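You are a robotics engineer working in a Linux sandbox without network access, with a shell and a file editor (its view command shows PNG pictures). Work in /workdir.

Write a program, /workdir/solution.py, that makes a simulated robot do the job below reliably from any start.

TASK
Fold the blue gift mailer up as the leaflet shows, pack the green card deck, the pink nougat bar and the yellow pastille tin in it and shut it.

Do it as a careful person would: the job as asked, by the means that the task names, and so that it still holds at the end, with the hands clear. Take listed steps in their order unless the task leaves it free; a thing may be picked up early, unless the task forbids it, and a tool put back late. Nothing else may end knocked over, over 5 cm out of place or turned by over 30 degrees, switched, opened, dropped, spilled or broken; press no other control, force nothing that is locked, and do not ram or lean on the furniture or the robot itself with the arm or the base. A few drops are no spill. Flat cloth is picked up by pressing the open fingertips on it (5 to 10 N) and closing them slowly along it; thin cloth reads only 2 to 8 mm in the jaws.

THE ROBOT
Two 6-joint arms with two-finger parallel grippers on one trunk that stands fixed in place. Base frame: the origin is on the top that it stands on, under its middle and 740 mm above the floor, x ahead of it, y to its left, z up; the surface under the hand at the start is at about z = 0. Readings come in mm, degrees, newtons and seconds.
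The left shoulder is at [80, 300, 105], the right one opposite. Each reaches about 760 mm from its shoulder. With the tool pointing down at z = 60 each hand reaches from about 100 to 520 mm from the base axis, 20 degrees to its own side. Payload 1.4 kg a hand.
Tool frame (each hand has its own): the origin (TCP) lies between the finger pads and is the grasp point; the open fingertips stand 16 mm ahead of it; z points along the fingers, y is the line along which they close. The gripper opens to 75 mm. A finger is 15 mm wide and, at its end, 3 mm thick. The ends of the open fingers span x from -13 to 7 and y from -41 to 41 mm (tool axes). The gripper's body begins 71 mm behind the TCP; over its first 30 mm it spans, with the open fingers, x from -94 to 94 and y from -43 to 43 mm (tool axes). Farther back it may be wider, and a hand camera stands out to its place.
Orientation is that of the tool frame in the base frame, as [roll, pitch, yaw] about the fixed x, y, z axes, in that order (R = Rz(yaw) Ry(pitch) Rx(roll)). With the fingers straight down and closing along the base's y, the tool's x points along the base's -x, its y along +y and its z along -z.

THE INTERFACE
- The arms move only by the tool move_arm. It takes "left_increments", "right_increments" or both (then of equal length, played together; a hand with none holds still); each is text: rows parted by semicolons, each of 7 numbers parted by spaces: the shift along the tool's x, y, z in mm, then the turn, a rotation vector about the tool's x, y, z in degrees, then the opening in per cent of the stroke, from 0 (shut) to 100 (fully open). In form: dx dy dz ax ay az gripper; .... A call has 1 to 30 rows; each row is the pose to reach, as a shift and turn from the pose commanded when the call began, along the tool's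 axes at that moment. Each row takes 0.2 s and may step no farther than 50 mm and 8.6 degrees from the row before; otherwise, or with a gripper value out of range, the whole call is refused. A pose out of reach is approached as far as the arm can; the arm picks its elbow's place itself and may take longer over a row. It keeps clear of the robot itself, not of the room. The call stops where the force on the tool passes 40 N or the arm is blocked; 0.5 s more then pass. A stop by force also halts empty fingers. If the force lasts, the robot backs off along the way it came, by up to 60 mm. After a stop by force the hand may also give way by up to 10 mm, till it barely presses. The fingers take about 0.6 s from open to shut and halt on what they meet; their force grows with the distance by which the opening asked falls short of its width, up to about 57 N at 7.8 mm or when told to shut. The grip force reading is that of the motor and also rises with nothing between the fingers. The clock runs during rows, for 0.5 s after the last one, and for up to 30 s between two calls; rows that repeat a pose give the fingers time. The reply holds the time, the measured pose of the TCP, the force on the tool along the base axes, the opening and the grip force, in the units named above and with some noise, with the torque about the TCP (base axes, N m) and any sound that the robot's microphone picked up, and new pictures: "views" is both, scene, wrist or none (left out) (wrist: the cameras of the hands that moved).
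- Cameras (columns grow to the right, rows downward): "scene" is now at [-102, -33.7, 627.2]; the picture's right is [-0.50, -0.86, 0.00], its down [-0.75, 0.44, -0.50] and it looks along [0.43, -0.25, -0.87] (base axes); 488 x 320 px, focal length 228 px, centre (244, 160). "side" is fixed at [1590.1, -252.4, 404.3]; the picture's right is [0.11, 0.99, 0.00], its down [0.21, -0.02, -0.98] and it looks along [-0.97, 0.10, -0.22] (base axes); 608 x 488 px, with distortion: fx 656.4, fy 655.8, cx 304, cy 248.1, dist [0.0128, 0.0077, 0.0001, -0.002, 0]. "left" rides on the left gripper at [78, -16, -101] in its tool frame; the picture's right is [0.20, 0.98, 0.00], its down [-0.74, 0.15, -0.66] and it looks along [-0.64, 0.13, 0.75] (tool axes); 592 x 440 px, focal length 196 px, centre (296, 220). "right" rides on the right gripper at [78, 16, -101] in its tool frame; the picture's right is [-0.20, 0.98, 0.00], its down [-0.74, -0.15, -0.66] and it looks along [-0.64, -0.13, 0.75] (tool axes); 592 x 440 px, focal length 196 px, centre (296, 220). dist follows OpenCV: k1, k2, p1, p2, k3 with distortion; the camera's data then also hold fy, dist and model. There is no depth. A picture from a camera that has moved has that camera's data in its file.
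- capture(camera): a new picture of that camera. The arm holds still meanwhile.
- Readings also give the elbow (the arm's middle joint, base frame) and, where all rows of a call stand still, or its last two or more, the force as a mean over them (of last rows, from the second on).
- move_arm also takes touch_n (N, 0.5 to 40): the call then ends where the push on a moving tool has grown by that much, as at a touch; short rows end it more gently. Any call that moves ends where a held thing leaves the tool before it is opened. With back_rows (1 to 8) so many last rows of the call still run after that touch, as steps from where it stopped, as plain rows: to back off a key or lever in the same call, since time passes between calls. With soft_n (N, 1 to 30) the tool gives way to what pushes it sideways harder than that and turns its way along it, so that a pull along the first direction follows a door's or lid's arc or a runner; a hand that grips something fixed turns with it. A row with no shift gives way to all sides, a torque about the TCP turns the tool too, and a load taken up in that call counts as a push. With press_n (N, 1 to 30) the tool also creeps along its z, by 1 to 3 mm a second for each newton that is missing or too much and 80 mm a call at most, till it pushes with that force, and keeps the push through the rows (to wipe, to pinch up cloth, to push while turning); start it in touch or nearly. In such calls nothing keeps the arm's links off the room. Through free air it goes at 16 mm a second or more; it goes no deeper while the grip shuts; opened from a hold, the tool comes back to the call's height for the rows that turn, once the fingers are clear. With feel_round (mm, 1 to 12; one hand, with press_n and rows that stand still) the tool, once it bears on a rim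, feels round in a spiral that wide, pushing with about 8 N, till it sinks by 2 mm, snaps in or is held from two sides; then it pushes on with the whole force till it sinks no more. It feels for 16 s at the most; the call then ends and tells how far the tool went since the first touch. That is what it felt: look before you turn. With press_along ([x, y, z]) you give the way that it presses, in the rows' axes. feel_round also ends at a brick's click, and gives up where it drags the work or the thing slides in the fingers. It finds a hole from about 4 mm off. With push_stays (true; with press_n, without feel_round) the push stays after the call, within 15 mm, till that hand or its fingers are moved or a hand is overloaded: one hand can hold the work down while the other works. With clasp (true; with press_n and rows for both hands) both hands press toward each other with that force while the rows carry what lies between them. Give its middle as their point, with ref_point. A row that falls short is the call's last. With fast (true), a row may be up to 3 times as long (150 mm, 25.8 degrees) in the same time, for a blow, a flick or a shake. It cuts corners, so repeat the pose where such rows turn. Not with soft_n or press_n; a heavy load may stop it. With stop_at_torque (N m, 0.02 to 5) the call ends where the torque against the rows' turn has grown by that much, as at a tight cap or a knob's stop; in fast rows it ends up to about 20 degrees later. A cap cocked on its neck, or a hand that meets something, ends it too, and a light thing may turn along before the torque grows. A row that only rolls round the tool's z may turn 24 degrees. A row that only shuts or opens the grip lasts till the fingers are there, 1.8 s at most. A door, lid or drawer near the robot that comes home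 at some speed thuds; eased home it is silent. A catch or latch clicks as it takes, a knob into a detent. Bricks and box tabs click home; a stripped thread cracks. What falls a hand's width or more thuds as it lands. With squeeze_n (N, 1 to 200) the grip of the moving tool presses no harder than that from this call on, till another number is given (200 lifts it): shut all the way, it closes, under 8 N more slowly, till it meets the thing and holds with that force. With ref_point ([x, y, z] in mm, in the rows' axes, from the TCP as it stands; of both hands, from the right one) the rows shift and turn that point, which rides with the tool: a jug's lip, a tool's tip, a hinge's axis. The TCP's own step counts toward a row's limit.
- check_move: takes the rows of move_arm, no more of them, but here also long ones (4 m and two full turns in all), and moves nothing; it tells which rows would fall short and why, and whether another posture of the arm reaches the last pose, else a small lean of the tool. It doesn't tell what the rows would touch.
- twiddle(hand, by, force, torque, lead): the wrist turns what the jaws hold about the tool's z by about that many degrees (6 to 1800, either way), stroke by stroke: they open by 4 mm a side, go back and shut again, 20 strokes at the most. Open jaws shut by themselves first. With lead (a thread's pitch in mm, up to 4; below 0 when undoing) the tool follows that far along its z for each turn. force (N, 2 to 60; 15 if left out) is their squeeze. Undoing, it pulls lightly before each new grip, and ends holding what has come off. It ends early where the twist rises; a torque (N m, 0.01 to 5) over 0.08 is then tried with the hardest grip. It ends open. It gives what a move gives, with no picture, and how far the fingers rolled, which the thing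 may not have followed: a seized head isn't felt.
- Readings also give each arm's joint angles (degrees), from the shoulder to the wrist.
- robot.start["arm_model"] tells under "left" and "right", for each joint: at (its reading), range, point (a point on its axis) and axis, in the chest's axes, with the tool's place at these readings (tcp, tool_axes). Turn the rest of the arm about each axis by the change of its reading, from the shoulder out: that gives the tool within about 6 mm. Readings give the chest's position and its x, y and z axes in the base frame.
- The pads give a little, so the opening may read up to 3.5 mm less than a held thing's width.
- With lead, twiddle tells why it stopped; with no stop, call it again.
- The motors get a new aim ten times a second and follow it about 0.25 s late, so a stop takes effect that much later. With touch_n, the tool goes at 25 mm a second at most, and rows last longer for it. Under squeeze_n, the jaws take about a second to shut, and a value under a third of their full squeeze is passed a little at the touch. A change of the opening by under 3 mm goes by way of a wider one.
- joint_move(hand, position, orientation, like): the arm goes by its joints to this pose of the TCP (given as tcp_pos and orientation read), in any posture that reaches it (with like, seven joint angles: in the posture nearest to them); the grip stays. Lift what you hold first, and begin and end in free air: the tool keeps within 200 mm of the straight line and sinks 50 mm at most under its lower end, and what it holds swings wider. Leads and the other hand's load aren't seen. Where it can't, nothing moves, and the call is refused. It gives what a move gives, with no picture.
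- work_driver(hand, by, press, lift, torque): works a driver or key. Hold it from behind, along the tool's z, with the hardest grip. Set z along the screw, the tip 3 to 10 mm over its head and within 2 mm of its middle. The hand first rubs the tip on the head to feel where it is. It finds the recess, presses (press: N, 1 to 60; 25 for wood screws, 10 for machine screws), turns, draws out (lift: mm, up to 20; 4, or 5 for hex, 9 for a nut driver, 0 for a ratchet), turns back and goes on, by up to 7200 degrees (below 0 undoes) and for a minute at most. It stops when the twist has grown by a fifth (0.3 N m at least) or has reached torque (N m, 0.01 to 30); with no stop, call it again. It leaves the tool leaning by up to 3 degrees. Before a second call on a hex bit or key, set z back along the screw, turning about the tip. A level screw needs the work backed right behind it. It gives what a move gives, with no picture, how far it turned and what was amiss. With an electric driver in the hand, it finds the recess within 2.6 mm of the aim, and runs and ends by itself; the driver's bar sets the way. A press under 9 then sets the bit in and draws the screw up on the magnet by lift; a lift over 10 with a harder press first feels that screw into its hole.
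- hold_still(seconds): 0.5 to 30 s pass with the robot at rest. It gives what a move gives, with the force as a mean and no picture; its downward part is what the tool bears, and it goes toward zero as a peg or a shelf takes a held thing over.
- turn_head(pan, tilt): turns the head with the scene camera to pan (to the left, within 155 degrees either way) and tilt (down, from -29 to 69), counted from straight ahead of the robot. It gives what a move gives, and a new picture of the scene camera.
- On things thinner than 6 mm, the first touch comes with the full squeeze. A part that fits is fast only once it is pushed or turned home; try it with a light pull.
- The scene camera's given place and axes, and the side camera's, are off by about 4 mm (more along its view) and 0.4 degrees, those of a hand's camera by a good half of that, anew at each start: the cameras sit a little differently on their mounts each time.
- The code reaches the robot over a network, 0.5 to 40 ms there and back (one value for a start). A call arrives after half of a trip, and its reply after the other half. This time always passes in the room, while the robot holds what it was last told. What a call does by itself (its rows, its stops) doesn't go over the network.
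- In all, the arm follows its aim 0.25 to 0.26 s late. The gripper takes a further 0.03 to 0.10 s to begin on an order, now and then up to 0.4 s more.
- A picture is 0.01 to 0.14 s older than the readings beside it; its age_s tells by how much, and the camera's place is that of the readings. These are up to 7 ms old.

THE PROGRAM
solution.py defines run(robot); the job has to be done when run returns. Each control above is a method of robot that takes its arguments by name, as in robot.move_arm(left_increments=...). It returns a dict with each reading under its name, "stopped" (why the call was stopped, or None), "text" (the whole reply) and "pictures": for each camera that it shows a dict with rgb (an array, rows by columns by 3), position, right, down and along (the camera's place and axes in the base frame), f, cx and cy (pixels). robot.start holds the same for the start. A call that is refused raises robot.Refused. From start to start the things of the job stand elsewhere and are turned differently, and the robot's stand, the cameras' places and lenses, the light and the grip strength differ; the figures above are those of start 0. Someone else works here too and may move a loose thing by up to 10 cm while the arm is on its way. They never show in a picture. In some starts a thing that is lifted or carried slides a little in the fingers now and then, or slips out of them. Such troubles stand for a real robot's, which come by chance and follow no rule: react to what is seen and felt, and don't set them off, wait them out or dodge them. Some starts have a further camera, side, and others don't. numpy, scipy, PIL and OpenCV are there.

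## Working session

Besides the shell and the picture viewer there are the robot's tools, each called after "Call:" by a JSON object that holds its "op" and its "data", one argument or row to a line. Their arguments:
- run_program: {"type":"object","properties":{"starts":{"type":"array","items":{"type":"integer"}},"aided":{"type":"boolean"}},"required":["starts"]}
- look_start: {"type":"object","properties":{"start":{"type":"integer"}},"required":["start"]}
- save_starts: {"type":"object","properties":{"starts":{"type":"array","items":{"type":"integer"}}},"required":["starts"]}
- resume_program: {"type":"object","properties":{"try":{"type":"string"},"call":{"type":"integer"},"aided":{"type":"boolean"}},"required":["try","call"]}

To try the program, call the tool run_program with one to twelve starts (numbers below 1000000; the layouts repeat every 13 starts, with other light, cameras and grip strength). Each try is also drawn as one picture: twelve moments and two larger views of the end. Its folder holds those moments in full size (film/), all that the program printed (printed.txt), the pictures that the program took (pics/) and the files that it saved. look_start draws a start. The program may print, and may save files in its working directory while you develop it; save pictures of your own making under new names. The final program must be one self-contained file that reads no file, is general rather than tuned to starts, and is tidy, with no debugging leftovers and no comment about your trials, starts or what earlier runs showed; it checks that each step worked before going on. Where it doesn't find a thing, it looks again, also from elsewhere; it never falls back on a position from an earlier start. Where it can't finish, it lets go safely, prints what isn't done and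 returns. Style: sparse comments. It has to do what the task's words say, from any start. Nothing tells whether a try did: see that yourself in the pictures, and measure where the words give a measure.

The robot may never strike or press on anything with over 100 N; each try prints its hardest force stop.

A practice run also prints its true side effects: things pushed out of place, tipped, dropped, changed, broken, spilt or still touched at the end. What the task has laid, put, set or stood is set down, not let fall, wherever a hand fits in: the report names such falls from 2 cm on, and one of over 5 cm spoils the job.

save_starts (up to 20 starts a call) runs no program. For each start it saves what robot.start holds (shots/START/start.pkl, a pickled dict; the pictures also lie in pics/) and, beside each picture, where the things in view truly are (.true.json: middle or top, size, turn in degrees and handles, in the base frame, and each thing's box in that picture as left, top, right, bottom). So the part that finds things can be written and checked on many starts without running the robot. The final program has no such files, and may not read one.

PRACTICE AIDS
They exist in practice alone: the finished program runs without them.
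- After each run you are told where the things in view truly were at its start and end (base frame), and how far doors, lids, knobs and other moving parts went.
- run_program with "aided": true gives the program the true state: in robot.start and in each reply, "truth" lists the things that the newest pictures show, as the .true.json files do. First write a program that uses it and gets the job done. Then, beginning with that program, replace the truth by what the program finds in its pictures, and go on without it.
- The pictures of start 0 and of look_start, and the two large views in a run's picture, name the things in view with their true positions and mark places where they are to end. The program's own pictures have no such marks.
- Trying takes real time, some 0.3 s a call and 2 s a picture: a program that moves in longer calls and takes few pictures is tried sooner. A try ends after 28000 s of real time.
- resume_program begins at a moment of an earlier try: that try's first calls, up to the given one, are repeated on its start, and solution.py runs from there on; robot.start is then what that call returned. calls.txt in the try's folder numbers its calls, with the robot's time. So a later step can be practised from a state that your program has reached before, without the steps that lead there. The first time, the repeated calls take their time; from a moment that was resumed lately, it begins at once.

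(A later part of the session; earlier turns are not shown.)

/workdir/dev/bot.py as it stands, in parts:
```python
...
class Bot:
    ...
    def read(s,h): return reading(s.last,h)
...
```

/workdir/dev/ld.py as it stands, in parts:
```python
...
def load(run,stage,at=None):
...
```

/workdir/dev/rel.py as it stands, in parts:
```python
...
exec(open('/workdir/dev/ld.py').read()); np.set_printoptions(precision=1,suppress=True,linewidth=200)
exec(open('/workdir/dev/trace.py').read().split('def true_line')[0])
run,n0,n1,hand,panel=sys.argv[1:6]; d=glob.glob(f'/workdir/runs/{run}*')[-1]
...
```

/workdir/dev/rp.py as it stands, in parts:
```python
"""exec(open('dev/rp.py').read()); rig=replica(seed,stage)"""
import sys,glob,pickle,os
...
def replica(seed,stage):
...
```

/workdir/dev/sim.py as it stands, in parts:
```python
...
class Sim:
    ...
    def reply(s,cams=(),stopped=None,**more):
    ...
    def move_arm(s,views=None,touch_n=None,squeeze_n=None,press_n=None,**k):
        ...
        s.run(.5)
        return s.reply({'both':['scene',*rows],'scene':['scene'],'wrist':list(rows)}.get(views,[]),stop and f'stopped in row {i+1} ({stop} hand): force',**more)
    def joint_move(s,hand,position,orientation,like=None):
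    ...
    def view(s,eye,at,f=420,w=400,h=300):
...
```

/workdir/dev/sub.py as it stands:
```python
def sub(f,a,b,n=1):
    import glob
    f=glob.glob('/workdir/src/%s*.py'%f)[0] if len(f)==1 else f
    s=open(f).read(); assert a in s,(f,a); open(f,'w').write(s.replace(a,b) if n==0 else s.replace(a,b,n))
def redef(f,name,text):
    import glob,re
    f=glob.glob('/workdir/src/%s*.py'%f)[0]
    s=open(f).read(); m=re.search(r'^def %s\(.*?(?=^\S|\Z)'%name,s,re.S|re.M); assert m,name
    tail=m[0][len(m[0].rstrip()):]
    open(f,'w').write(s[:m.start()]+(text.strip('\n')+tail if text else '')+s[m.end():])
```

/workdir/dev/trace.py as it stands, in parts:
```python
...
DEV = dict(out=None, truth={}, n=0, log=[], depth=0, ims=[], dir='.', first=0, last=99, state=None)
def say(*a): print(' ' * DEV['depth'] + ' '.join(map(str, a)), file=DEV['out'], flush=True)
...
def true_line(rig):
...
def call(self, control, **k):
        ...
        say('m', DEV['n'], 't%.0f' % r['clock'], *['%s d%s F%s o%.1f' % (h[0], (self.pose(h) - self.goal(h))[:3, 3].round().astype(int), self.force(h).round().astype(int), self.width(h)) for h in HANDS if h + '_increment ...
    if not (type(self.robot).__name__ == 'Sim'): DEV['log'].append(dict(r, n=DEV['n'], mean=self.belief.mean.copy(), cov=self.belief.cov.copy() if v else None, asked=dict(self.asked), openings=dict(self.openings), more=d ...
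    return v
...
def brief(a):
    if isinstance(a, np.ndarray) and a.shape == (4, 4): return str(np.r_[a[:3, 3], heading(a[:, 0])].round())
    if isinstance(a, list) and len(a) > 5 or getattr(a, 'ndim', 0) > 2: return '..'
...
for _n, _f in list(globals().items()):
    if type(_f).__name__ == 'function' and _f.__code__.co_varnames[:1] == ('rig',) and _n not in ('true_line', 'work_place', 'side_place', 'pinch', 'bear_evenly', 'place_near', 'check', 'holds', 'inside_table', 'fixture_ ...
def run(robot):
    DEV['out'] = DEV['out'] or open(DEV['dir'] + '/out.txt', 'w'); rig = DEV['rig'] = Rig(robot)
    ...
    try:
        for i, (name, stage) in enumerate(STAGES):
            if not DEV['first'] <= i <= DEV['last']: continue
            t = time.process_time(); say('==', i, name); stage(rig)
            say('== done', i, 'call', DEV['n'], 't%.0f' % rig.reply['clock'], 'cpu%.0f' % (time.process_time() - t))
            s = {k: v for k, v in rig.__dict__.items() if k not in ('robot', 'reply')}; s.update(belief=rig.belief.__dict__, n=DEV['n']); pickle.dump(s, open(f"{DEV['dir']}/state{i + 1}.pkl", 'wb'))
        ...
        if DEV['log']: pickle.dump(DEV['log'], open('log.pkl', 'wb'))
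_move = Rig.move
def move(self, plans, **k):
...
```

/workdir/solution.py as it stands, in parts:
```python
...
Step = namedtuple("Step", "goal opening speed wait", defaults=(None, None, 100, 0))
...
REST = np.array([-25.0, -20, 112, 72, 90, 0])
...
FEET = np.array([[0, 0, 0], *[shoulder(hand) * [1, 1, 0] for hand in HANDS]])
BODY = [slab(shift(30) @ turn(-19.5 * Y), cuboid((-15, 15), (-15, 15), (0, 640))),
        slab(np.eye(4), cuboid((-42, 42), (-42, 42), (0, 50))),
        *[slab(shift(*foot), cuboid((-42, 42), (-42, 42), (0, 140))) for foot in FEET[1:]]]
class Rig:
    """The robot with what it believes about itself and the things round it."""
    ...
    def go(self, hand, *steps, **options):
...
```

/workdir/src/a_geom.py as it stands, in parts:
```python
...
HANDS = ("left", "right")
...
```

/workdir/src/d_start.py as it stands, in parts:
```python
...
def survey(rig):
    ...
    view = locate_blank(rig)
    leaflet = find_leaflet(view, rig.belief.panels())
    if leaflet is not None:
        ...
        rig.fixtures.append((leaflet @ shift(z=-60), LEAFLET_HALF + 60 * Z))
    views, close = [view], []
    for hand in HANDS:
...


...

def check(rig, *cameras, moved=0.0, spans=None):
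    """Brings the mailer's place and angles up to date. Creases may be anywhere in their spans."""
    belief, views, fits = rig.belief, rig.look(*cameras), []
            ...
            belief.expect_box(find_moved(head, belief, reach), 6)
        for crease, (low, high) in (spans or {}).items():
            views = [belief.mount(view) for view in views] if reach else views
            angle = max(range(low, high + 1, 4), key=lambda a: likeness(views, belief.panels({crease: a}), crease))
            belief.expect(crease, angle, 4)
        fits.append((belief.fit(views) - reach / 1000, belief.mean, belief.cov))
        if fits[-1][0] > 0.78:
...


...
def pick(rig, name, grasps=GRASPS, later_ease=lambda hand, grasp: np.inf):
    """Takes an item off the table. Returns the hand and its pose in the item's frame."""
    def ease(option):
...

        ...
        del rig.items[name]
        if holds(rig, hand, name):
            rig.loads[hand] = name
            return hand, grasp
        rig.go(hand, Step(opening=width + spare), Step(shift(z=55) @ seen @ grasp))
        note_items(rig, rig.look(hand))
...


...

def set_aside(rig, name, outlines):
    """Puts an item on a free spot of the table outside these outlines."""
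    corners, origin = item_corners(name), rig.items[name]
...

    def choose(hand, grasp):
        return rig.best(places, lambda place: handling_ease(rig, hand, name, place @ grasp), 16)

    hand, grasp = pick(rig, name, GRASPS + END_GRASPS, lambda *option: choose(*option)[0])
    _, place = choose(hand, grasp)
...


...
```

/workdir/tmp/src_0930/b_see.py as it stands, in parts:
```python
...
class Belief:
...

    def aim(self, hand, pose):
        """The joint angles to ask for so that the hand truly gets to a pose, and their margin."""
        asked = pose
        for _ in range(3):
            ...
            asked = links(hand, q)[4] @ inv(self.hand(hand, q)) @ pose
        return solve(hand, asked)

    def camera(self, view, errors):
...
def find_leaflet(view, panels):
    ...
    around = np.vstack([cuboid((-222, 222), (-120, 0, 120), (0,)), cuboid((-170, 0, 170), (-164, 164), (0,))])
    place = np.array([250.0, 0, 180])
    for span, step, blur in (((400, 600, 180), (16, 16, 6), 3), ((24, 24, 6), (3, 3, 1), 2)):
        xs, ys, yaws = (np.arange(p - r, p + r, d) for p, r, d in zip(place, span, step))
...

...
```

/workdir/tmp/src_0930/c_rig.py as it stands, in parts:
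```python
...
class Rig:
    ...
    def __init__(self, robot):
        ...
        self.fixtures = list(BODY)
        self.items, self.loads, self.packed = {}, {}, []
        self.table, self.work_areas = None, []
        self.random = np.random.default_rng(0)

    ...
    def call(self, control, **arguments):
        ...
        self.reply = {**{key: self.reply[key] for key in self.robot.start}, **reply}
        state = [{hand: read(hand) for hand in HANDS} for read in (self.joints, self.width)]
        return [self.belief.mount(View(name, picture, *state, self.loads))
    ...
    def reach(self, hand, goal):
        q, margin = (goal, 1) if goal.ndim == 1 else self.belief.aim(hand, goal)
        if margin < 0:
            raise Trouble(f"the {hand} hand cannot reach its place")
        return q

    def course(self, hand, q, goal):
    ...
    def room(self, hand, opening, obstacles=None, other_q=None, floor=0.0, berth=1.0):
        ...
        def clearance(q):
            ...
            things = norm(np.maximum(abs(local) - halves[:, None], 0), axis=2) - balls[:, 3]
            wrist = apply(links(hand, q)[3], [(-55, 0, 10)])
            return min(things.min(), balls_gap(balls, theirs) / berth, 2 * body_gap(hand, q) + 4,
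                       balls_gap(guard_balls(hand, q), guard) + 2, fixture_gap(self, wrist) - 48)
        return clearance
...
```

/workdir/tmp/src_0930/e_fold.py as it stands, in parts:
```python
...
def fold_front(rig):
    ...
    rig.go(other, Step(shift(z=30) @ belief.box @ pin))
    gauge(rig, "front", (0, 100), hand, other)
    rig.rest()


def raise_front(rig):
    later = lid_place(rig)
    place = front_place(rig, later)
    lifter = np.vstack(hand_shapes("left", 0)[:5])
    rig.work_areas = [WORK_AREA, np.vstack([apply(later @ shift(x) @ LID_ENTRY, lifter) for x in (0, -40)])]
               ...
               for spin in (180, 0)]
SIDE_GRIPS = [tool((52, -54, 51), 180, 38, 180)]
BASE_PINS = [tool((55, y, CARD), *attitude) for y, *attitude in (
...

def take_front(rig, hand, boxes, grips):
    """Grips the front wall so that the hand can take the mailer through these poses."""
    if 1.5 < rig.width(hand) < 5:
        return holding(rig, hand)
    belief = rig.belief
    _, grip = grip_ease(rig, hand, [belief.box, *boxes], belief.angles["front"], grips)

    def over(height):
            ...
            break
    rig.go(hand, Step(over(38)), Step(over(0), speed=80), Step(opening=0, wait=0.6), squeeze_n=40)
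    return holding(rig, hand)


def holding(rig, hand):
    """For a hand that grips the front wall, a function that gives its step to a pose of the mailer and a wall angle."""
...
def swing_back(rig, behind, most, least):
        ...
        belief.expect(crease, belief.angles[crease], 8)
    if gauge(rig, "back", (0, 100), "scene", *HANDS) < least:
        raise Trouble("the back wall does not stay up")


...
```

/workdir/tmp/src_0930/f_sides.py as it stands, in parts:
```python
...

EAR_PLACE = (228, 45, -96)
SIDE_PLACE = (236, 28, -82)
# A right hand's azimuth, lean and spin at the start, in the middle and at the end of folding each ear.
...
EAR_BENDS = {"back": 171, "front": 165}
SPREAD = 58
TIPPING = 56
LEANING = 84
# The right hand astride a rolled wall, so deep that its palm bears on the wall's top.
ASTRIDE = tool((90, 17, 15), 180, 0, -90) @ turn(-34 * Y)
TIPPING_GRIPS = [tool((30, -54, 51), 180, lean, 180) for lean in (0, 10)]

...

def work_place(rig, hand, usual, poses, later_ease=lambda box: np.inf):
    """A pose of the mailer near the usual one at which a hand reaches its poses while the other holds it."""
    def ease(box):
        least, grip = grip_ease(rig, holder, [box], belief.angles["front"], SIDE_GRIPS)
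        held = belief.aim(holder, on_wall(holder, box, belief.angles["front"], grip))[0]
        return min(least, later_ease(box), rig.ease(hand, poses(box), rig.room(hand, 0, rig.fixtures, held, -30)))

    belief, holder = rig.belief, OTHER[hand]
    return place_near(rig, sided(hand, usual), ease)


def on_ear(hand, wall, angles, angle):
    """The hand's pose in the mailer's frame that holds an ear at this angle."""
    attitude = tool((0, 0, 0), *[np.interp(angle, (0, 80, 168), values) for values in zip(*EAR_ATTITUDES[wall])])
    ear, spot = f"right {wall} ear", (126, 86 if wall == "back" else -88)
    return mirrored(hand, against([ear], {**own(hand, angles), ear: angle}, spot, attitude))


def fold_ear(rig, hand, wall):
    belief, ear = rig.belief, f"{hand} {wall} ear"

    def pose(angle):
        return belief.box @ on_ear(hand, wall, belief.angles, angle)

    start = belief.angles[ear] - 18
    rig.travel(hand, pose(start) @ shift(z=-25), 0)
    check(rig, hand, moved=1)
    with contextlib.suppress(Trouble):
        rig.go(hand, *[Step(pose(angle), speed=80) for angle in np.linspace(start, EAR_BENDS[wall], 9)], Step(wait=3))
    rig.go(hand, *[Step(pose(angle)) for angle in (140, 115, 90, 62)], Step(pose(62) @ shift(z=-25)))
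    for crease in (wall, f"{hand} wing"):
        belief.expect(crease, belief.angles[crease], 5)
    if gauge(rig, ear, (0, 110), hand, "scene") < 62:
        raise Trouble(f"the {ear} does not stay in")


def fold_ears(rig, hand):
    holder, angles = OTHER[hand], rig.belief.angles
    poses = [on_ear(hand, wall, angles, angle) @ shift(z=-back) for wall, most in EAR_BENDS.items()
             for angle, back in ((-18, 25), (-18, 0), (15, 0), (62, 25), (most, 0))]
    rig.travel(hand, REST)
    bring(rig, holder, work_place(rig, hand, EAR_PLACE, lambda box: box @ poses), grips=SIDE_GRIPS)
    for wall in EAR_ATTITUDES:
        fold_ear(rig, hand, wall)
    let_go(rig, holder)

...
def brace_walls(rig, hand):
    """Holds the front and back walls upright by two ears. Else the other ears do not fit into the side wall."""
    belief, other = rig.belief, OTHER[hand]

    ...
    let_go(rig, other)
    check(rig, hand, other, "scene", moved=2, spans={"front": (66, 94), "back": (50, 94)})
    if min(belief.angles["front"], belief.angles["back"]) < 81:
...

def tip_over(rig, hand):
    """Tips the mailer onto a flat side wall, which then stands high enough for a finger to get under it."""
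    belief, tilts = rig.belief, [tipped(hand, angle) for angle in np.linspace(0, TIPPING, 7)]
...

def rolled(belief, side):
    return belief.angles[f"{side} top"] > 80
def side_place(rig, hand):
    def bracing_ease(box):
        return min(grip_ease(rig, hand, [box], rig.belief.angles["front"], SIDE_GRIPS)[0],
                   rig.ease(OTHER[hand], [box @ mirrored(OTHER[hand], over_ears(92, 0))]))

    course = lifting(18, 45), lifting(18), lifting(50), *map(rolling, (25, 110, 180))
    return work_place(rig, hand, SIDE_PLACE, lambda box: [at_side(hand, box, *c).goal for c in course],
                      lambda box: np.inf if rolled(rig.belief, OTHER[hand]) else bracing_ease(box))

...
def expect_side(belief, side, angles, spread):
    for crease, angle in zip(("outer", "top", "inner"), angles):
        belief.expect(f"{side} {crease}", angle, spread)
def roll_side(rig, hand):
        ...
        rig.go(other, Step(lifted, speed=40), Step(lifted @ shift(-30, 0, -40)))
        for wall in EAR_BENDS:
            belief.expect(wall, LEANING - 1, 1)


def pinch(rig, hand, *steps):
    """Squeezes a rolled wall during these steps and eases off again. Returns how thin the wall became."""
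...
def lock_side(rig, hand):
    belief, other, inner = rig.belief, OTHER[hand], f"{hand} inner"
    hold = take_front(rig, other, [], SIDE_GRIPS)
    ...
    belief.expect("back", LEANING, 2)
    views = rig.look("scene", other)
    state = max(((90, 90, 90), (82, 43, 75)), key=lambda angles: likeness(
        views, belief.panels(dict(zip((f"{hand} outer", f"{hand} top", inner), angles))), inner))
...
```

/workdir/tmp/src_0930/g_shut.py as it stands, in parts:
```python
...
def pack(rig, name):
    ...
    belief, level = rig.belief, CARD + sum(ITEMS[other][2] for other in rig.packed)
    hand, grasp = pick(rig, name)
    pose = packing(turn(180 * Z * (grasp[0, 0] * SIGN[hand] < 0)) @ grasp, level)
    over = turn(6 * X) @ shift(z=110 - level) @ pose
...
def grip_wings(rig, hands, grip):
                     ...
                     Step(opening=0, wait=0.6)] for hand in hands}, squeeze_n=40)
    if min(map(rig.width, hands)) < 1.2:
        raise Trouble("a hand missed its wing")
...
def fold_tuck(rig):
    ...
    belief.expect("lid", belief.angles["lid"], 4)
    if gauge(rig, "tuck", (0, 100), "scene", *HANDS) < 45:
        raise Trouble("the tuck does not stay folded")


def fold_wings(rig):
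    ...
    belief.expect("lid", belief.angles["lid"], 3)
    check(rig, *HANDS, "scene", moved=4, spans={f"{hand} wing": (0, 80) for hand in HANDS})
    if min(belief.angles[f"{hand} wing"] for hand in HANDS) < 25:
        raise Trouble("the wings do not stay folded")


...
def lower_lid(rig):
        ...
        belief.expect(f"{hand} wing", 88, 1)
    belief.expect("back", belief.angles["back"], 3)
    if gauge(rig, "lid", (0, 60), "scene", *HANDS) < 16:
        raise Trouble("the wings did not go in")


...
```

```bash
cd /workdir && cat > tmp/e.py <<'E'
exec(open('dev/sub.py').read())
sub('b','place = np.array([250.0, 0, 180])','place = apply(view.pose, 700 * Z) * [1, 1, 0]')
sub('b','((400, 600, 180), (16, 16, 6), 3)','((500, 600, 180), (16, 16, 6), 3)')
s=open('src/d_start.py').read(); i=s.index('    leaflet = find_leaflet(view, rig.belief.panels())'); j=s.index('    views, close = [view], []')
open('src/d_start.py','w').write(s[:i]+'    locate_leaflet(rig)\n'+s[j:])
sub('d','def check(rig, *cameras','''def locate_leaflet(rig):
    def find(pan):
        return find_leaflet(rig.call("turn_head", pan=pan, tilt=HEAD[1])[0], rig.belief.panels())

    for pan in (HEAD[0], -140, 140):
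        if (leaflet := find(pan)) is not None and (
                leaflet := find(np.clip(heading(leaflet[:, 3]), -140, 140))) is not None:
            rig.fixtures = [*BODY, (leaflet @ shift(z=-60), LEAFLET_HALF + 60 * Z)]
            break
    rig.call("turn_head", pan=HEAD[0], tilt=HEAD[1])


def check(rig, *cameras''')
sub('d','''        return rig.best(places, lambda place: handling_ease(rig, hand, name, place @ grasp), 16)
''','''        return rig.best(places, lambda place: handling_ease(rig, hand, name, place @ grasp)
                        - 20 * (place[0, 3] < 80 and SIGN[hand] * place[1, 3] > 0), 16)
''')
# sounds
sub('c','''        self.table, self.work_areas = None, []
''','''        self.table, self.work_areas, self.clicks = None, [], 0
''')
sub('c','''        state = [{hand: read''','''        self.clicks += str(reply.get("heard")).count("click")
        state = [{hand: read''')
E
python tmp/e.py; grep -h -B1 -A1 "heard" runs/06[89]*/out.txt | head -5; python - <<'E'
import pickle,glob
for d in sorted(glob.glob('/workdir/runs/0[5-7]*')):
    try: L=pickle.load(open(d+'/log.pkl','rb'))
    except: continue
    h=[(r['n'],r['heard']) for r in L if r.get('heard')]
    if h: print(d[-10:],h)
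E
```

```text
057_start3 [(257, 'click, click')]
068_start3 [(252, 'click, click')]
069_start3 [(305, 'click, click')]
```

```bash
cd /workdir && cat > tmp/e.py <<'E'
exec(open('dev/sub.py').read())
sub('d','''def check(rig, *cameras, moved=0.0, spans=None):
    """Brings the mailer's place and angles up to date. Creases may be anywhere in their spans."""''',
'''def span(crease, low, high):
    return [{crease: angle} for angle in range(low, high + 1, 4)]


def check(rig, *cameras, moved=0.0, spans=()):
    """Brings the mailer's place and angles up to date. Each span lists angles that some creases may have."""''')
sub('d','''        for crease, (low, high) in (spans or {}).items():
''','''        for guesses in spans:
''')
sub('d','''            angle = max(range(low, high + 1, 4), key=lambda a: likeness(views, belief.panels({crease: a}), crease))
            belief.expect(crease, angle, 4)
''','''            angles = max(guesses, key=lambda guess: likeness(views, belief.panels(guess), list(guess)[-1]))
            for crease, angle in angles.items():
                belief.expect(crease, angle, 4)
''')
redef('d','gauge','''
def gauge(rig, crease, limits, *cameras):
    check(rig, *cameras, moved=2, spans=[span(crease, *limits)])
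    return rig.belief.angles[crease]
''')
sub('f','spans={"front": (66, 94), "back": (50, 94)}','spans=[span("front", 66, 94), span("back", 50, 94)]')
sub('g','spans={f"{hand} wing": (0, 80) for hand in HANDS}','spans=[span(f"{hand} wing", 0, 80) for hand in HANDS]')
sub('c','self.items, self.loads, self.packed = {}, {}, []','self.items, self.loads, self.grasps, self.packed = {}, {}, {}, []')
sub('d','''            rig.loads[hand] = name
            return hand, grasp
''','''            rig.loads[hand], rig.grasps[hand] = name, grasp
            return hand
''')
sub('d','"""Takes an item off the table. Returns the hand and its pose in the item\'s frame."""','"""Takes an item off the table and returns the hand that has it."""')
sub('g','''    hand, grasp = pick(rig, name)
''','''    hand = pick(rig, name)
    grasp = rig.grasps[hand]
''')
sub('d','''        if holds(rig, hand, name):
            raise
''','''        if holds(rig, hand, name) and norm((rig.pose(hand) - pose)[:3, 3]) > 20:
            raise
''')
redef('d','set_aside','''
def parking_places(rig, name, origin, outlines):
    """Free poses for an item outside these outlines, the better ones first."""
    away = distances(outlines + [cuboid((-45, 45), (-45, 45), (0,)) + foot for foot in FEET]
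                     + [apply(pose, item_corners(other)) for other, pose in rig.items.items() if other != name])
    rim = cuboid((-0.5, 0, 0.5), (-0.5, 0.5), (0,)) * ITEMS[name]
    spots = GRID[::4, ::4][(away[::4, ::4] > 45) & (rig.table[::4, ::4] > 45)]
    spots = spots[norm((spots - FEET[1:, None]) / [170, 215, 1], axis=2).min(0) > 1]
    spots = spots[np.argsort(norm(spots - origin[:3, 3], axis=1) - 4 * np.minimum(inside_table(rig, spots), 120))]
    places = [planar(x, y, yaw) for x, y, _ in spots for yaw in range(0, 360, 30)]
    places = [place for place in places if sample(away, cells(apply(place, rim)), 99).min() > 25
              and fixture_gap(rig, apply(place, item_corners(name))) > 15]
    return sorted(places, key=lambda place: inside_table(rig, apply(place, rim)).min() < 30)


def parking_ease(rig, name, places, hand, grasp):
    """The best of these places for a hand with its ease. A hand had better not reach across behind the mast."""
    return rig.best(places, lambda place: handling_ease(rig, hand, name, place @ grasp)
                    - 20 * (place[0, 3] < 80 and SIGN[hand] * place[1, 3] > 0), 16)


def park(rig, hand, places):
    name, grasp = rig.loads[hand], rig.grasps[hand]
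    _, place = parking_ease(rig, name, places, hand, grasp)
    if set_down(rig, hand, place @ grasp, shift(z=50) @ place @ grasp, 16):
        rig.items[name] = place
''')
sub('d','''            set_aside(rig, name, outlines)
''','''            places = parking_places(rig, name, rig.items[name], outlines)
            park(rig, pick(rig, name, GRASPS + END_GRASPS, lambda *grip: parking_ease(rig, name, places, *grip)[0]), places)
''')
# stages skip what is done
sub('e','''def raise_front(rig):
''','''def raise_front(rig):
    if rig.belief.angles["front"] > 55:
        return
''')
sub('e','''    gauge(rig, "front", (0, 100), hand, other)
    rig.rest()
''','''    if gauge(rig, "front", (0, 100), hand, other) <= 55:
        raise Trouble("the front wall does not stay up")
    rig.rest()
''')
sub('f','''    for wall in EAR_ATTITUDES:
        fold_ear(rig, hand, wall)
''','''    for wall in EAR_BENDS:
        if rig.belief.angles[f"{hand} {wall} ear"] < 62:
            fold_ear(rig, hand, wall)
''')
E
python tmp/e.py && git status >/dev/null 2>&1; cat > src/h_run.py <<'E'


# ---------------------------------------------------------------- the job

# A stage is done when its creases have their least angles. Its spans tell how a mishap may leave them.
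Stage = namedtuple("Stage", "name work least spans", defaults=({}, ()))
LID_SPANS = [span("lid", 0, 92), span("tuck", 0, 100), *[span(f"{side} wing", 0, 92) for side in HANDS]]
ATTEMPTS = 5


def ears_stage(side):
    ears = [f"{side} {wall} ear" for wall in EAR_BENDS]
    return Stage(f"fold the {side} ears in", lambda rig: fold_ears(rig, side), dict.fromkeys(ears, EAR_LEAST),
                 [span(ear, 0, 110) for ear in ears])


STAGES = [Stage("find the mailer", survey),
          Stage("fold the front wall up", raise_front, {"front": 55}, [span("front", 0, 100)]),
          Stage("lift the lid", lift_lid, {"back": 35}, [span("back", 0, 100)]),
          Stage("fold the back wall up", bend_back, {"back": 62}, [span("back", 0, 100)]),
          *map(ears_stage, HANDS),
          *[Stage(f"fold the {side} wall", lambda rig, side=side: fold_side(rig, side), {}, side_spans(side))
            for side in HANDS[::-1]],
          Stage("set the mailer between the hands", move_to_packing),
          *[Stage(f"pack the {name}", lambda rig, name=name: pack(rig, name)) for name in ITEMS],
          Stage("fold the tuck", fold_tuck, {"tuck": 45}, LID_SPANS),
          Stage("fold the wings", fold_wings, {f"{side} wing": 25 for side in HANDS}, LID_SPANS),
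          Stage("lead the wings in", lower_lid, {"lid": 16}, LID_SPANS),
          Stage("shut the lid", shut_lid, {"lid": 85}, LID_SPANS),
          Stage("take the hands away", Rig.rest)]


def back_off(rig, hand):
    """Loosens a hand's grip on the mailer and draws the hand out of whatever it is close to."""
    if hand in rig.loads and not holds(rig, hand, rig.loads[hand]):
        del rig.loads[hand]
    pose, width = rig.pose(hand), rig.width(hand)
    opening = 0 if hand in rig.loads or width < 1.2 else min(STROKE, width + 15)
    room = rig.room(hand, max(width, opening))
    ends = [shift(z=up) @ pose @ shift(z=-back)
            for back, up in ((0, 0), (45, 0), (80, 0), (35, 35), (0, 45), (60, 60), (0, 90), (15, 15))]
    _, end = rig.best(ends, lambda end: rig.ease(hand, [end], room))
    rig.go(hand, Step(pose, opening, wait=0.4), Step(end, speed=60))


def withdraw(rig):
    """Frees the hands, a gripping one last, and takes them to rest."""
    for hand in sorted(HANDS, key=lambda hand: 1.2 < rig.width(hand) < 5):
        with contextlib.suppress(Trouble):
            back_off(rig, hand)
    rig.rest()


def recover(rig, stage):
    """Sets down what the hands hold and measures the mailer afresh."""
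    withdraw(rig)
    for hand, name in list(rig.loads.items()):
        outline = apply(rig.belief.box, rim_points(rig.belief.angles))
        park(rig, hand, parking_places(rig, name, rig.pose(hand), [*rig.work_areas, outline]))
        rig.rest()
    if rig.table is not None:
        check(rig, "scene", *HANDS, moved=8, spans=stage.spans)


def carry_out(rig, stage):
    """Works at a stage until it is done. Returns None, or what went wrong in the last attempt."""
    def lacking():
        return [crease for crease, least in stage.least.items() if rig.belief.angles[crease] < least]

    mishap = None
    for attempt in range(ATTEMPTS + 1):
        try:
            if mishap:
                recover(rig, stage)
            if stage.least and not lacking():
                return None
            if attempt < ATTEMPTS:
                stage.work(rig)
                if not lacking():
                    return None
                mishap = f"the {lacking()[0]} does not stay folded"
        except (Trouble, rig.robot.Refused) as trouble:
            mishap = str(trouble)
    return mishap


def run(robot):
    rig = Rig(robot)
    for index, stage in enumerate(STAGES):
        if mishap := carry_out(rig, stage):
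            print(f"Stopped because {mishap}. Not done: " + "; ".join(stage.name for stage in STAGES[index:]))
            return
E
cat > tmp/e.py <<'E'
exec(open('dev/sub.py').read())
sub('e','''    if rig.belief.angles["front"] > 55:
        return
''','')
sub('e','''    if gauge(rig, "front", (0, 100), hand, other) <= 55:
        raise Trouble("the front wall does not stay up")
''','''    gauge(rig, "front", (0, 100), hand, other)
''')
sub('e','''    if gauge(rig, "back", (0, 100), "scene", *HANDS) < least:
        raise Trouble("the back wall does not stay up")
''','''    gauge(rig, "back", (0, 100), "scene", *HANDS)
''')
sub('f','''    if gauge(rig, ear, (0, 110), hand, "scene") < 62:
        raise Trouble(f"the {ear} does not stay in")
''','''    gauge(rig, ear, (0, 110), hand, "scene")
''')
sub('f','ear"] < 62:','ear"] < EAR_LEAST:')
sub('f','SPREAD = 58','EAR_LEAST = 62\nSPREAD = 58')
sub('g','''    if gauge(rig, "tuck", (0, 100), "scene", *HANDS) < 45:
        raise Trouble("the tuck does not stay folded")
''','''    gauge(rig, "tuck", (0, 100), "scene", *HANDS)
''')
sub('g','''    if min(belief.angles[f"{hand} wing"] for hand in HANDS) < 25:
        raise Trouble("the wings do not stay folded")
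''','')
sub('g','''    belief.expect("back", belief.angles["back"], 3)
    if gauge(rig, "lid", (0, 60), "scene", *HANDS) < 16:
        raise Trouble("the wings did not go in")
''','''    belief.expect("back", 91, 1)
    gauge(rig, "lid", (0, 60), "scene", *HANDS)
''')
sub('g','''    for wall in EAR_BENDS:
        belief.expect(wall, 90, 2)
    if gauge(rig, "lid", (40, 92), "scene", "right") < 85:
        raise Trouble("the lid does not stay shut")
''','''    belief.expect("back", 91, 1)
    gauge(rig, "lid", (40, 92), "scene", "right")
''')
sub('f','''    tip_over(rig, hand)
    if rolled(rig.belief, other):''','''    if rig.belief.angles[f"{hand} outer"] < 10:
        tip_over(rig, hand)
    if rolled(rig.belief, other):''')
s=open('src/f_sides.py').read(); i=s.index('    views = rig.look("scene", other)\n    state = max')
s=s[:i]+'''    expect_side(belief, hand, *(((90, 90, 90), 0.3) if locked(rig, hand) else (SPRUNG, 5)))
    check(rig, "scene", *HANDS, moved=3)


def side_spans(side):
    states = [(outer, top, top // 6) for outer in range(0, 91, 5) for top in (0, 15, 30, 45)]
    creases = [f"{side} {crease}" for crease in SIDE_CREASES]
    return [span("back", 60, 92), [dict(zip(creases, state)) for state in (*states, SPRUNG, (90, 90, 90))]]


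def fold_side(rig, hand):
    if locked(rig, hand):
        expect_side(rig.belief, hand, (90, 90, 90), 0.3)
        return
    if rig.belief.angles[f"{hand} inner"] < 40:
        raise_side(rig, hand)
        roll_side(rig, hand)
    lock_side(rig, hand)
    if not locked(rig, hand):
        raise Trouble(f"the tabs of the {hand} wall did not click")
'''
open('src/f_sides.py','w').write(s)
redef('f','rolled','''
def locked(rig, side):
    """Whether both tabs of a side wall have clicked home. The right wall comes first."""
    return rig.clicks >= (2 if side == "right" else 4)
''')
sub('f','rolled(rig.belief, ','locked(rig, ',0); sub('f','rolled(belief, ','locked(rig, ',0)
sub('f','zip(("outer", "top", "inner"), angles)','zip(SIDE_CREASES, angles)')
sub('f','LEANING = 84\n','LEANING = 84\nSIDE_CREASES = ("outer", "top", "inner")\nSPRUNG = (82, 43, 75)\n')
sub('f','belief, other, inner = rig.belief, OTHER[hand], f"{hand} inner"','belief, other = rig.belief, OTHER[hand]')
sub('dev/trace.py','''        for i, (name, stage) in enumerate(STAGES):''','''        for i, stage in enumerate(STAGES):''')
sub('dev/trace.py','''say('==', i, name); stage(rig)
''','''say('==', i, stage.name)
            if m := carry_out(rig, stage._replace(work=told(stage.work))): raise Trouble(m)
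''')
sub('dev/trace.py','def run(robot):','''def told(f):
    def g(rig, *a):
        try: return f(rig, *a)
        except Exception as e: say('RETRY', [f'{f.name}:{f.lineno}' for f in traceback.extract_tb(e.__traceback__) if f.name not in ('g', 'go', 'move', '<lambda>')], str(e)[:150], true_line(rig)); raise
    return g
recover = told(recover)
def run(robot):
    global ATTEMPTS; ATTEMPTS = DEV.get('tries') or ATTEMPTS''')
sub('dev/trace.py',"not in ('true_line', ","not in ('true_line', 'locked', 'carry_out', 'parking_places', 'park', 'back_off', 'withdraw', 'fold_side', ")
sub('dev/trace.py',"    if isinstance(a, np.ndarray) and a.shape == (4, 4)","    if isinstance(a, Stage): return ''\n    if isinstance(a, np.ndarray) and a.shape == (4, 4)")
sub('dev/trace.py',"packed=list(self.packed))","packed=list(self.packed), clicks=self.clicks, grasps=dict(self.grasps), work_areas=self.work_areas)")
sub('rs',"moves=kw.pop('moves',0)","moves=kw.pop('moves',0),tries=kw.pop('tries',0)")
sub('so','-ge 12','-ge 8')
E
python tmp/e.py; cat > sum <<'E'
#!/bin/bash
for s in "$@"; do f=tmp/s$s/out.txt; [ -f $f ] || f=$s/out.txt; echo "$s: $(grep '== done' $f | tail -1 | cut -c9-) $(grep 'FAILED\|ALL DONE' $f | sed "s/\['run:[0-9]*'\] //" | cut -c1-200)"; grep RETRY $f | sed "s/ box \[.*//;s/^ */   /;s/'//g;s/a move ended early: //" | head -${N:-3} | cut -c1-170; done
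E
time ./batch "tries=2" 0 1 2 3 4 5 6 7 8 9 10 11 12;  ./sum {0..12}
```

```text
Still running in the background as job /tmp/bash_jobs.1000/bc41198a73cc (pid 15775).
```

```bash
cd /workdir; N=2 ./sum {0..12}
```

```text
0: 16 call 447 t756 cpu1 ALL DONE
   RETRY [fold_side:291, raise_side:206, brace_walls:151, bear_evenly:129] out of reach
1: 14 call 419 t705 cpu8 FAILED Trouble('the right hand cannot reach its place')
   RETRY [fold_side:291, raise_side:206, brace_walls:151, bear_evenly:129] out of reach
   RETRY [shut_lid:193, travel:237, reach:123] the right hand cannot reach its place
2: 16 call 417 t700 cpu1 ALL DONE
3: 16 call 422 t713 cpu1 ALL DONE
4: 2 call 108 t204 cpu12 FAILED Trouble('the mailer is not as it should be')
   RETRY [bend_back:307, bring:240] out of reach
   RETRY [recover:62, check:77] the mailer is not as it should be
5: 5 call 177 t327 cpu19 FAILED Trouble('a move ended early: out of reach')
   RETRY [fold_side:291, raise_side:206, brace_walls:151, bear_evenly:129] out of reach
   RETRY [fold_side:291, raise_side:206, brace_walls:151, bear_evenly:129] out of reach
6: 16 call 405 t694 cpu1 ALL DONE
7: 14 call 464 t789 cpu7 FAILED Trouble('the right hand cannot reach its place')
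   RETRY [fold_side:291, raise_side:206, brace_walls:151, bear_evenly:129] out of reach
   RETRY [pack:52, travel:241] out of reach
8: 16 call 419 t718 cpu1 ALL DONE
9: 4 call 139 t243 cpu7 FAILED Trouble('the mailer is not as it should be')
   RETRY [fold_ears:85, bring:240] out of reach
   RETRY [recover:62, check:77] the mailer is not as it should be
10: 4 call 147 t259 cpu7 FAILED Trouble('a move ended early: out of reach')
   RETRY [fold_ears:88, fold_ear:74] out of reach
   RETRY [fold_ears:88, fold_ear:74] out of reach
11: 14 call 408 t696 cpu9 FAILED Trouble('the lid does not stay folded')
   RETRY [fold_ears:88, fold_ear:74] out of reach
12: 4 call 180 t299 cpu9 FAILED Trouble('the right front ear does not stay folded')
   RETRY [fold_ears:88, fold_ear:74] out of reach
```

```bash
cd /workdir && cat > br <<'E'
#!/bin/bash
for s in "$@"; do f=tmp/s$s/out.txt; [ -f $f ] || f=$s/out.txt; echo -n "$s:"; grep '^== [0-9]\|> bring\|!!' $f | grep -v heard | sed -E 's/^== ([0-9]+).*/|\1/; s/.*> bring (.)[a-z]* \[ *([-0-9]+)\. +([-0-9]+)\. +-?0\. +([-0-9]+)\..*/\1(\2,\3,\4)/; s/ *!! [0-9]+ (.)[a-z]* +row [0-9]+ q \[(.*)\] gap/!\1[\2]/; s/\.[0-9]?//g; s/  */ /g' | tr '\n' ' ' | sed -E 's/(\|[0-9]+ )+(\|[0-9]+ )/\2/g' | cut -c1-${W:-520}; echo; done | grep .
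E
chmod +x br; ./br 0 1 4 5 7 9 10 11 12
```

```text
0:|2 r(215,7,-88) |4 r(224,-49,-87) |5 l(253,26,-72) |6 r(230,30,-83) r(255,26,-85) !l[ 29 -44 167 6 57 -23 ] -7 other 94 r(259,0,-80) |7 l(238,-36,-100) r(239,-30,-98)  !! 325 stopp stopped in row 5 (left hand): force  !! 327 stopp stopped in row 18 (left hand): force  !! 329 stopp stopped in row 16 (left hand): force |8 l(258,-19,-91) |16 
1:|2 r(224,84,-79) |3 r(206,33,-80) |4 r(232,-44,-85) |5 l(206,50,-97) |6 r(229,42,-92) r(235,32,-85) !l[ 21 -45 167 7 51 -28 ] -7 other 96 r(252,47,-90)  !! 266 stopp stopped in row 3 (right hand): force  !! 267 stopp stopped in row 19 (right hand): force  !! 269 stopp stopped in row 18 (right hand): force |7 l(233,-28,-99) r(237,-29,-98)  !! 324 stopp stopped in row 1 (left hand): force  !! 325 stopp stopped in row 20 (left hand): force  !! 327 stopp stopped in row 23 (left hand): force  !! 329 stopp stopped in row
4:|2 r(213,186,-89) |3 r(141,-12,-87) !r[ 91 -11 133 23 102 -6] -13 other 254 !r[ 91 -10 130 24 102 -7 ] -6 other 242 
5:|2 r(217,8,-89) |4 r(227,-37,-87) |5 l(225,35,-77) |6 r(234,25,-74) r(244,12,-83) !l[ 37 -47 166 8 65 -15] -6 other 114 r(245,10,-80) !l[ 40 -47 166 8 69 -12 ] -6 other 114 
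7:|2 r(215,6,-89) |4 r(232,-47,-82) |5 l(234,36,-75) |6 r(246,27,-75) r(242,21,-84) !l[ 32 -49 166 7 63 -20] -7 other 100 r(243,22,-85) |7 l(234,-28,-99) r(241,-29,-98)  !! 344 stopp stopped in row 9 (left hand): force  !! 346 stopp stopped in row 18 (left hand): force  !! 348 stopp stopped in row 19 (left hand): force |8 l(250,2,-90) |9 !r[-113 -10 50 250 99 129] 157 other 597 !r[-112 -10 50 249 99 129] 155 other 595 !r[-117 -11 50 250 102 131 ] 155 other 590 !r[-120 -12 50 249 105 131] 153 other 585 !r[-113 -11 50 
9:|2 r(216,24,-80) |4 r(228,-45,-83) |5 l(292,210,-80) !l[ 59 -57 155 38 87 -27] -7 other 408 !l[ 64 -56 150 40 91 -23] -6 other 396 
10:|2 r(214,105,-80) |3 r(217,23,-82) |4 r(234,-48,-83) |5 l(229,39,-101)  !! 157 stopp stopped in row 1 (right hand): force !r[ 31 -49 168 5 75 68] -8 other 179 l(216,49,-99) !r[ 36 -47 168 3 79 68] -7 other 179 
11:|2 r(231,192,-81) |3 r(205,33,-85) |4 r(227,-43,-86) |5 l(206,43,-96)  !! 159 stopp stopped in row 3 (right hand): force !r[ 38 -46 168 3 79 62] -7 other 163 l(231,36,-99) |6 r(239,64,-96) r(258,77,-92) |7 l(238,-25,-96) r(238,-26,-98)  !! 314 stopp stopped in row 3 (left hand): force  !! 316 stopp stopped in row 19 (left hand): force |8 l(250,-8,-90) |15 
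12:|2 r(215,11,-88) |4 r(234,-32,-87) |5 l(215,15,-89) !r[ 14 -37 167 6 53 45 ] -6 other 175 l(204,37,-98) !r[ 96 -35 156 35 112 99] -7 other 122 
```

```bash
cd /workdir && cat >> dev/rp.py <<'E'
def gaps(rig,hand,T,op=0):
    q,m=rig.belief.aim(hand,T); b=arm_balls(hand,q,T,op)[:-6]
    f=min(fixture_gap(rig,x[None,:3])-x[3] for x in b)
    return '%d/%d/%d/%d'%(m,body_gap(hand,q),min(99,fixture_gap(rig,apply(links(hand,q)[3],[(-55,0,10)]))-48),min(99,f))
E
cat > tmp/t.py <<'E'
exec(open('dev/rp.py').read())
for seed in (9,10):
  rig=replica(seed,5); A=rig.belief.angles
  for p in ((228,45,-96),(228,80,-96),(228,110,-96),(240,140,-96),(228,110,-110)):
    box=planar(*p)
    print(seed,p,*[gaps(rig,'right',box@on_ear('right',w,A,a)@shift(z=-b)) for w,m in EAR_BENDS.items() for a,b in((-18,25),(15,0),(62,25),(m,0))],'| hold',*[gaps(rig,'left',on_wall('left',box,77,g))[:-6] for g in SIDE_GRIPS+FRONT_GRIPS[2:3]])
E
python tmp/t.py
```

```text
9 (228, 45, -96) 27/86/-4/-8 23/54/49/24 11/18/99/99 16/75/99/99 25/28/99/99 24/28/99/99 37/72/99/99 47/29/99/99 | hold 22/20 40/53
9 (228, 80, -96) 31/88/4/-8 23/64/56/23 14/39/99/99 13/91/99/99 30/6/99/99 28/17/99/99 42/47/99/99 46/18/99/99 | hold 21/1 36/33
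9 (228, 110, -96) 34/95/10/-8 25/78/60/24 17/60/99/99 10/98/99/99 33/-20/99/99 33/-7/99/99 47/31/99/99 45/18/99/99 | hold 21/-8 32/22
9 (240, 140, -96) 37/117/4/6 30/104/53/29 22/66/99/99 10/100/99/99 34/-38/99/99 39/-15/99/99 52/31/99/99 43/37/99/99 | hold 23/-2 30/28
9 (228, 110, -110) 14/47/86/43 9/55/99/72 15/19/99/99 -11/71/99/99 8/-27/99/99 18/-47/99/99 32/-3/99/99 40/19/99/99 | hold 19/14 31/34
10 (228, 45, -96) 25/81/-11/-17 21/48/42/15 9/13/99/98 15/66/99/66 22/19/99/99 21/19/99/99 34/68/99/99 50/26/99/99 | hold 22/12 36/34
10 (228, 80, -96) 28/83/-3/-18 21/57/49/14 11/33/99/97 11/83/99/83 27/4/99/99 25/15/99/99 39/44/99/99 50/14/99/99 | hold 21/-4 33/15
10 (228, 110, -96) 32/89/2/-18 22/71/53/13 14/53/99/96 9/98/99/92 31/-19/99/99 30/-8/99/99 44/28/99/99 49/14/99/99 | hold 21/-10 29/6
10 (240, 140, -96) 35/110/-3/-20 27/97/45/2 19/64/99/86 9/99/99/87 33/-39/99/99 36/-18/99/99 50/27/99/99 47/34/99/99 | hold 22/-4 27/12
10 (228, 110, -110) 11/39/80/33 6/48/99/63 12/18/99/99 -12/70/99/99 7/-27/99/99 17/-50/99/99 30/-5/99/99 42/17/99/99 | hold 21/10 28/21
```

```bash
cd /workdir && cat > tmp/e.py <<'E'
exec(open('dev/sub.py').read())
sub('c','''        q, margin = (goal, 1) if goal.ndim == 1 else self.belief.aim(hand, goal)
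        if margin < 0:
            raise Trouble(f"the {hand} hand cannot reach its place")
        return q
''','''        """Joint angles for a goal. Where the arm would be cramped, the hand leans a little about its tip."""
        def slacks(lean):
            q, margin = solve(hand, asked @ turn(lean))
            return np.array([2 * margin - 2, body_gap(hand, q), min(99, self.wrist_gap(hand, q) - 4)])

        if goal.ndim == 1:
            return goal
        asked, lean = self.belief.reading(hand, goal), np.zeros(3)
        for _ in range(8):
            if (now := slacks(lean)).min() > -0.2:
                break
            slopes = np.array([slacks(lean + 0.1 * axis) - now for axis in (X, Y, Z)]).T[now < 0.5] / 0.1
            lean -= np.linalg.solve(slopes.T @ slopes + 0.1 * np.eye(3), slopes.T @ np.minimum(now[now < 0.5], 0))
            lean *= min(1, 9 / (norm(lean) + 1e-9))
        q, margin = solve(hand, asked @ turn(lean))
        if margin < 0:
            raise Trouble(f"the {hand} hand cannot reach its place")
        return q

    def wrist_gap(self, hand, q):
        return fixture_gap(self, apply(links(hand, q)[3], [(-55, 0, 10)])) - 48
''')
sub('c','''            wrist = apply(links(hand, q)[3], [(-55, 0, 10)])
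''','')
sub('c','fixture_gap(self, wrist) - 48)','self.wrist_gap(hand, q))')
sub('b','''    def aim(self, hand, pose):
        """The joint angles to ask for so that the hand truly gets to a pose, and their margin."""
''','''    def reading(self, hand, pose):
        """The pose that a hand reads when it truly is at this one."""
''')
sub('b','''        return solve(hand, asked)
''','''        return asked

    def aim(self, hand, pose):
        return solve(hand, self.reading(hand, pose))
''')
sub('e','SIDE_GRIPS = [tool((52, -54, 51), 180, 38, 180)]','SIDE_GRIPS = [tool((52, -54, 51), 180, lean, 180) for lean in (38, 22)]')
sub('e','''    if 1.5 < rig.width(hand) < 5:
        return holding(rig, hand)
    belief = rig.belief
    _, grip = grip_ease(rig, hand, [belief.box, *boxes], belief.angles["front"], grips)
''','''    if grips_card(rig, hand):
        return holding(rig, hand)
    belief = rig.belief
    grip = rig.grasps[hand] = grip_ease(rig, hand, [belief.box, *boxes], belief.angles["front"], grips)[1]
''')
sub('e','''squeeze_n=40)
    return holding(rig, hand)
''','''squeeze_n=40)
    if not grips_card(rig, hand):
        raise Trouble(f"the {hand} hand missed the front wall")
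    return holding(rig, hand)
''')
sub('e','def take_front(','''def grips_card(rig, hand):
    return rig.openings[hand] == 0 and 1.2 < rig.width(hand) < 6


def take_front(''')
sub('h','key=lambda hand: 1.2 < rig.width(hand) < 5','key=lambda hand: grips_card(rig, hand)')
sub('g','if min(map(rig.width, hands)) < 1.2:','if not all(grips_card(rig, hand) for hand in hands):')
redef('f','work_place','''
def work_place(rig, hand, usual, poses, later_ease=lambda box: np.inf):
    """A pose of the mailer near the usual one at which a hand reaches its poses, and the other hand's grip on it."""
    def ease(box, grip):
        least = min(grip_ease(rig, holder, boxes, belief.angles["front"], [grip])[0] + slack
                    for boxes, slack in (([box], 0), ([belief.box, blend(belief.box, box, 0.5)], 25)))
        held = belief.aim(holder, on_wall(holder, box, belief.angles["front"], grip))[0]
        return min(least, later_ease(box), rig.ease(hand, poses(box), rig.room(hand, 0, rig.fixtures, held, -30)))

    def best_grip(box):
        return rig.best([rig.grasps[holder]] if grips_card(rig, holder) else SIDE_GRIPS, lambda grip: ease(box, grip))

    belief, holder = rig.belief, OTHER[hand]
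    place = place_near(rig, sided(hand, usual), lambda box: best_grip(box)[0])
    return place, best_grip(place)[1:]
''')
sub('f','''def fold_ear(rig, hand, wall):
    belief, ear = rig.belief, f"{hand} {wall} ear"
''','''def fold_ear(rig, hand, wall):
    """One hand sweeps an ear inwards while the other holds the front wall."""
    belief, ear = rig.belief, f"{hand} {wall} ear"
''')
sub('f','''    start = belief.angles[ear] - 18
''','''    start = belief.angles[ear] - 18
    course = [on_ear(hand, wall, belief.angles, angle) @ shift(z=-back)
              for angle, back in ((start, 25), (start, 0), (15, 0), (62, 25), (115, 0), (EAR_BENDS[wall], 0))]
    place, grips = work_place(rig, hand, EAR_PLACES[wall], lambda box: box @ course)
    rig.travel(hand, REST)
    bring(rig, OTHER[hand], place, grips=grips)
''')
redef('f','fold_ears','''
def fold_ears(rig, hand):
    for wall in EAR_BENDS:
        if rig.belief.angles[f"{hand} {wall} ear"] < EAR_LEAST:
            fold_ear(rig, hand, wall)
    let_go(rig, OTHER[hand])
''')
sub('f','EAR_PLACE = (228, 45, -96)','EAR_PLACES = {"back": (228, 55, -96), "front": (228, 40, -92)}')
sub('f','SIDE_PLACE = (236, 28, -82)','SIDE_PLACE = (250, 28, -85)')
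sub('f','''        return min(grip_ease(rig, hand, [box], rig.belief.angles["front"], SIDE_GRIPS)[0],
                   rig.ease(OTHER[hand], [box @ mirrored(OTHER[hand], over_ears(92, 0))]))
''','''        brace = rig.pushing(OTHER[hand], box @ mirrored(OTHER[hand], over_ears(93, 0)), -13 * Z - 2 * box[:3, 1])
        return min(grip_ease(rig, hand, [box], rig.belief.angles["front"], SIDE_GRIPS[:1])[0],
                   rig.ease(OTHER[hand], [brace]) + 10)
''')
sub('f','''    if locked(rig, other):
        rig.travel(hand, REST)
        bring(rig, other, side_place(rig, hand), grips=SIDE_GRIPS)
    else:
        bring(rig, hand, side_place(rig, hand), grips=SIDE_GRIPS)
''','''    place, grips = side_place(rig, hand)
    if locked(rig, other):
        rig.travel(hand, REST)
        bring(rig, other, place, grips=grips)
    else:
        bring(rig, hand, place, grips=SIDE_GRIPS[:1])
''')
sub('dev/trace.py',"not in ('true_line', ","not in ('true_line', 'grips_card', ")
sub('dev/trace.py',"_move = Rig.move","""_near = place_near
def place_near(rig, usual, ease, enough=15):
    p = _near(rig, usual, ease, enough); say('near', brief(p), 'ease %.0f' % ease(p)); return p
_move = Rig.move""")
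sub('br',"grep '^== [0-9]","grep 'near .*ease\\|^== [0-9]")
sub('br',"sed -E 's/^== ","grep -v 'hand): force' | sed -E 's/.*near .* ease (.*)/e\\1/; s/^== ")
sub('dev/sim.py',"stop and f'stopped in row {i+1} ({stop} hand): force'","stop and f'stopped in row {i+1} ({stop} hand): '+('leaflet' if 'bl' in stop else 'force')")
E
python tmp/e.py; ./so 1 12 40 150 | grep -v "hits\|RETRY" | tail -12;  ./so 11 15 14 200 | cut -c1-200; ./so 7 9 200 150 | head -8
```

```text
 fit 419 slr 0.98 box [255.8 -4.7 -88.5] t0 l[-1. 3.2 -1.1] r[-0.8 3.3 -2.4] F 86/85 B 91/91 L 35/36 T 63/62 lw 88/88 rw 88/88
== done 14 call 419 t705 cpu8
== 15 shut the lid
fit 423 sr 0.99 box [256.5 -4.7 -88.6] t0 r[-3.8 1.3 0.5] F 86/85 B 91/91 L 35/36 T 62/62 lw 88/88 rw 88/88
 fit 429 sr 0.98 box [261.5 -4. -88.5] t0 r[-4.4 3.2 -0.4] F 86/85 B 91/91 L 84/91 T 89/88 lw 88/88 rw 88/88
> recover call 429 t726
 fit 436 slr 0.98 box [263.4 -3.3 -88.4] t0 F 86/85 B 91/91 L 56/91 T 4/88 lw 80/88 rw 80/88
> recover call 436 t734
 fit 443 slr 0.97 box [263.5 -3.4 -88.4] t0 F 86/85 B 90/91 L 60/91 T 0/88 lw 80/88 rw 80/88
FAILED ['run:75'] Trouble('the right hand cannot reach its place')
end t738.2 {} box [263.5 -3.4 -88.4] t0 F 86/85 B 90/91 L 60/91 T 0/88 lw 80/88 rw 80/88
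items ([255.2, -16.3, 11.2], 105.6, 0) ([256.2, -18.9, 27.2], 107.9, 0) ([258.0, -20.3, 43.3], 108.1, 0)
> recover call 418 t718
 fit 425 slr 0.78 box [260.4 -14.5 -89.7] t0 F 85/85 B 91/91 L 60/91 T 0/88 lw 80/88 rw 76/88
fit 428 sr 0.71 box [260.5 -14.1 -89.7] t0 r[-3.2 1. 0.4] F 85/85 B 90/91 L 62/91 T 0/88 lw 80/88 rw 76/88
fit 428 sr 0.73 box [260.5 -14.1 -89.5] t0 r[-3.4 1.2 0.4] F 85/85 B 90/91 L 67/91 T 0/88 lw 80/88 rw 76/88
fit 428 sr 0.77 box [260.3 -14.7 -89.4] t0 r[-3.9 1.5 0.4] F 85/85 B 89/91 L 76/91 T 0/88 lw 80/88 rw 76/88
 fit 434 sr 0.76 box [261. -14.4 -90. ] t0 r[-3.7 1.3 -0.2] F 85/85 B 91/91 L 93/92 T 90/88 lw 80/88 rw 76/88
 fit 434 sr 0.80 box [261.8 -14.5 -89.5] t0 r[-4.2 0.7 -0.2] F 85/85 B 91/91 L 83/92 T 89/88 lw 80/88 rw 76/88
 fit 434 sr 0.80 box [262.4 -14.3 -89.5] t0 r[-4. 0.1 -0.2] F 85/85 B 92/91 L 82/92 T 89/88 lw 80/88 rw 76/88
 hits {'Rfin-lid': 4}
> recover call 434 t744
 fit 441 slr 0.79 box [261.8 -15.1 -89.3] t0 F 85/85 B 91/91 L 60/92 T 0/88 lw 80/88 rw 76/88
FAILED ['run:75'] Trouble('the lid does not stay folded')
end t751.2 {} box [261.8 -15.1 -89.3] t0 F 85/85 B 91/91 L 60/92 T 0/88 lw 80/88 rw 76/88
items ([253.3, -27.8, 11.2], -74.6, 0) ([251.9, -29.7, 27.2], -65.2, 0) ([258.7, -45.8, 43.2], 115.8, 0)
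== 9 pack the green card deck
> pack green card deck call 366 t593
 > pick green card deck call 366 t593
 < pick right
 hits {'Lfin-front': 2, 'Rfin-deck': 2}
 !! 371 right row 26 q [-113.7 -10.5 50.2 250.4 99.8 129.5] gap 157 other 597
 !! 372 right row 2 q [-112.1 -10.4 50. 249.9 99. 129.5] gap 155 other 595
 !! 373 right row 1 q [-117.5 -11.4 50.6 250.4 102.4 131. ] gap 155 other 590
```

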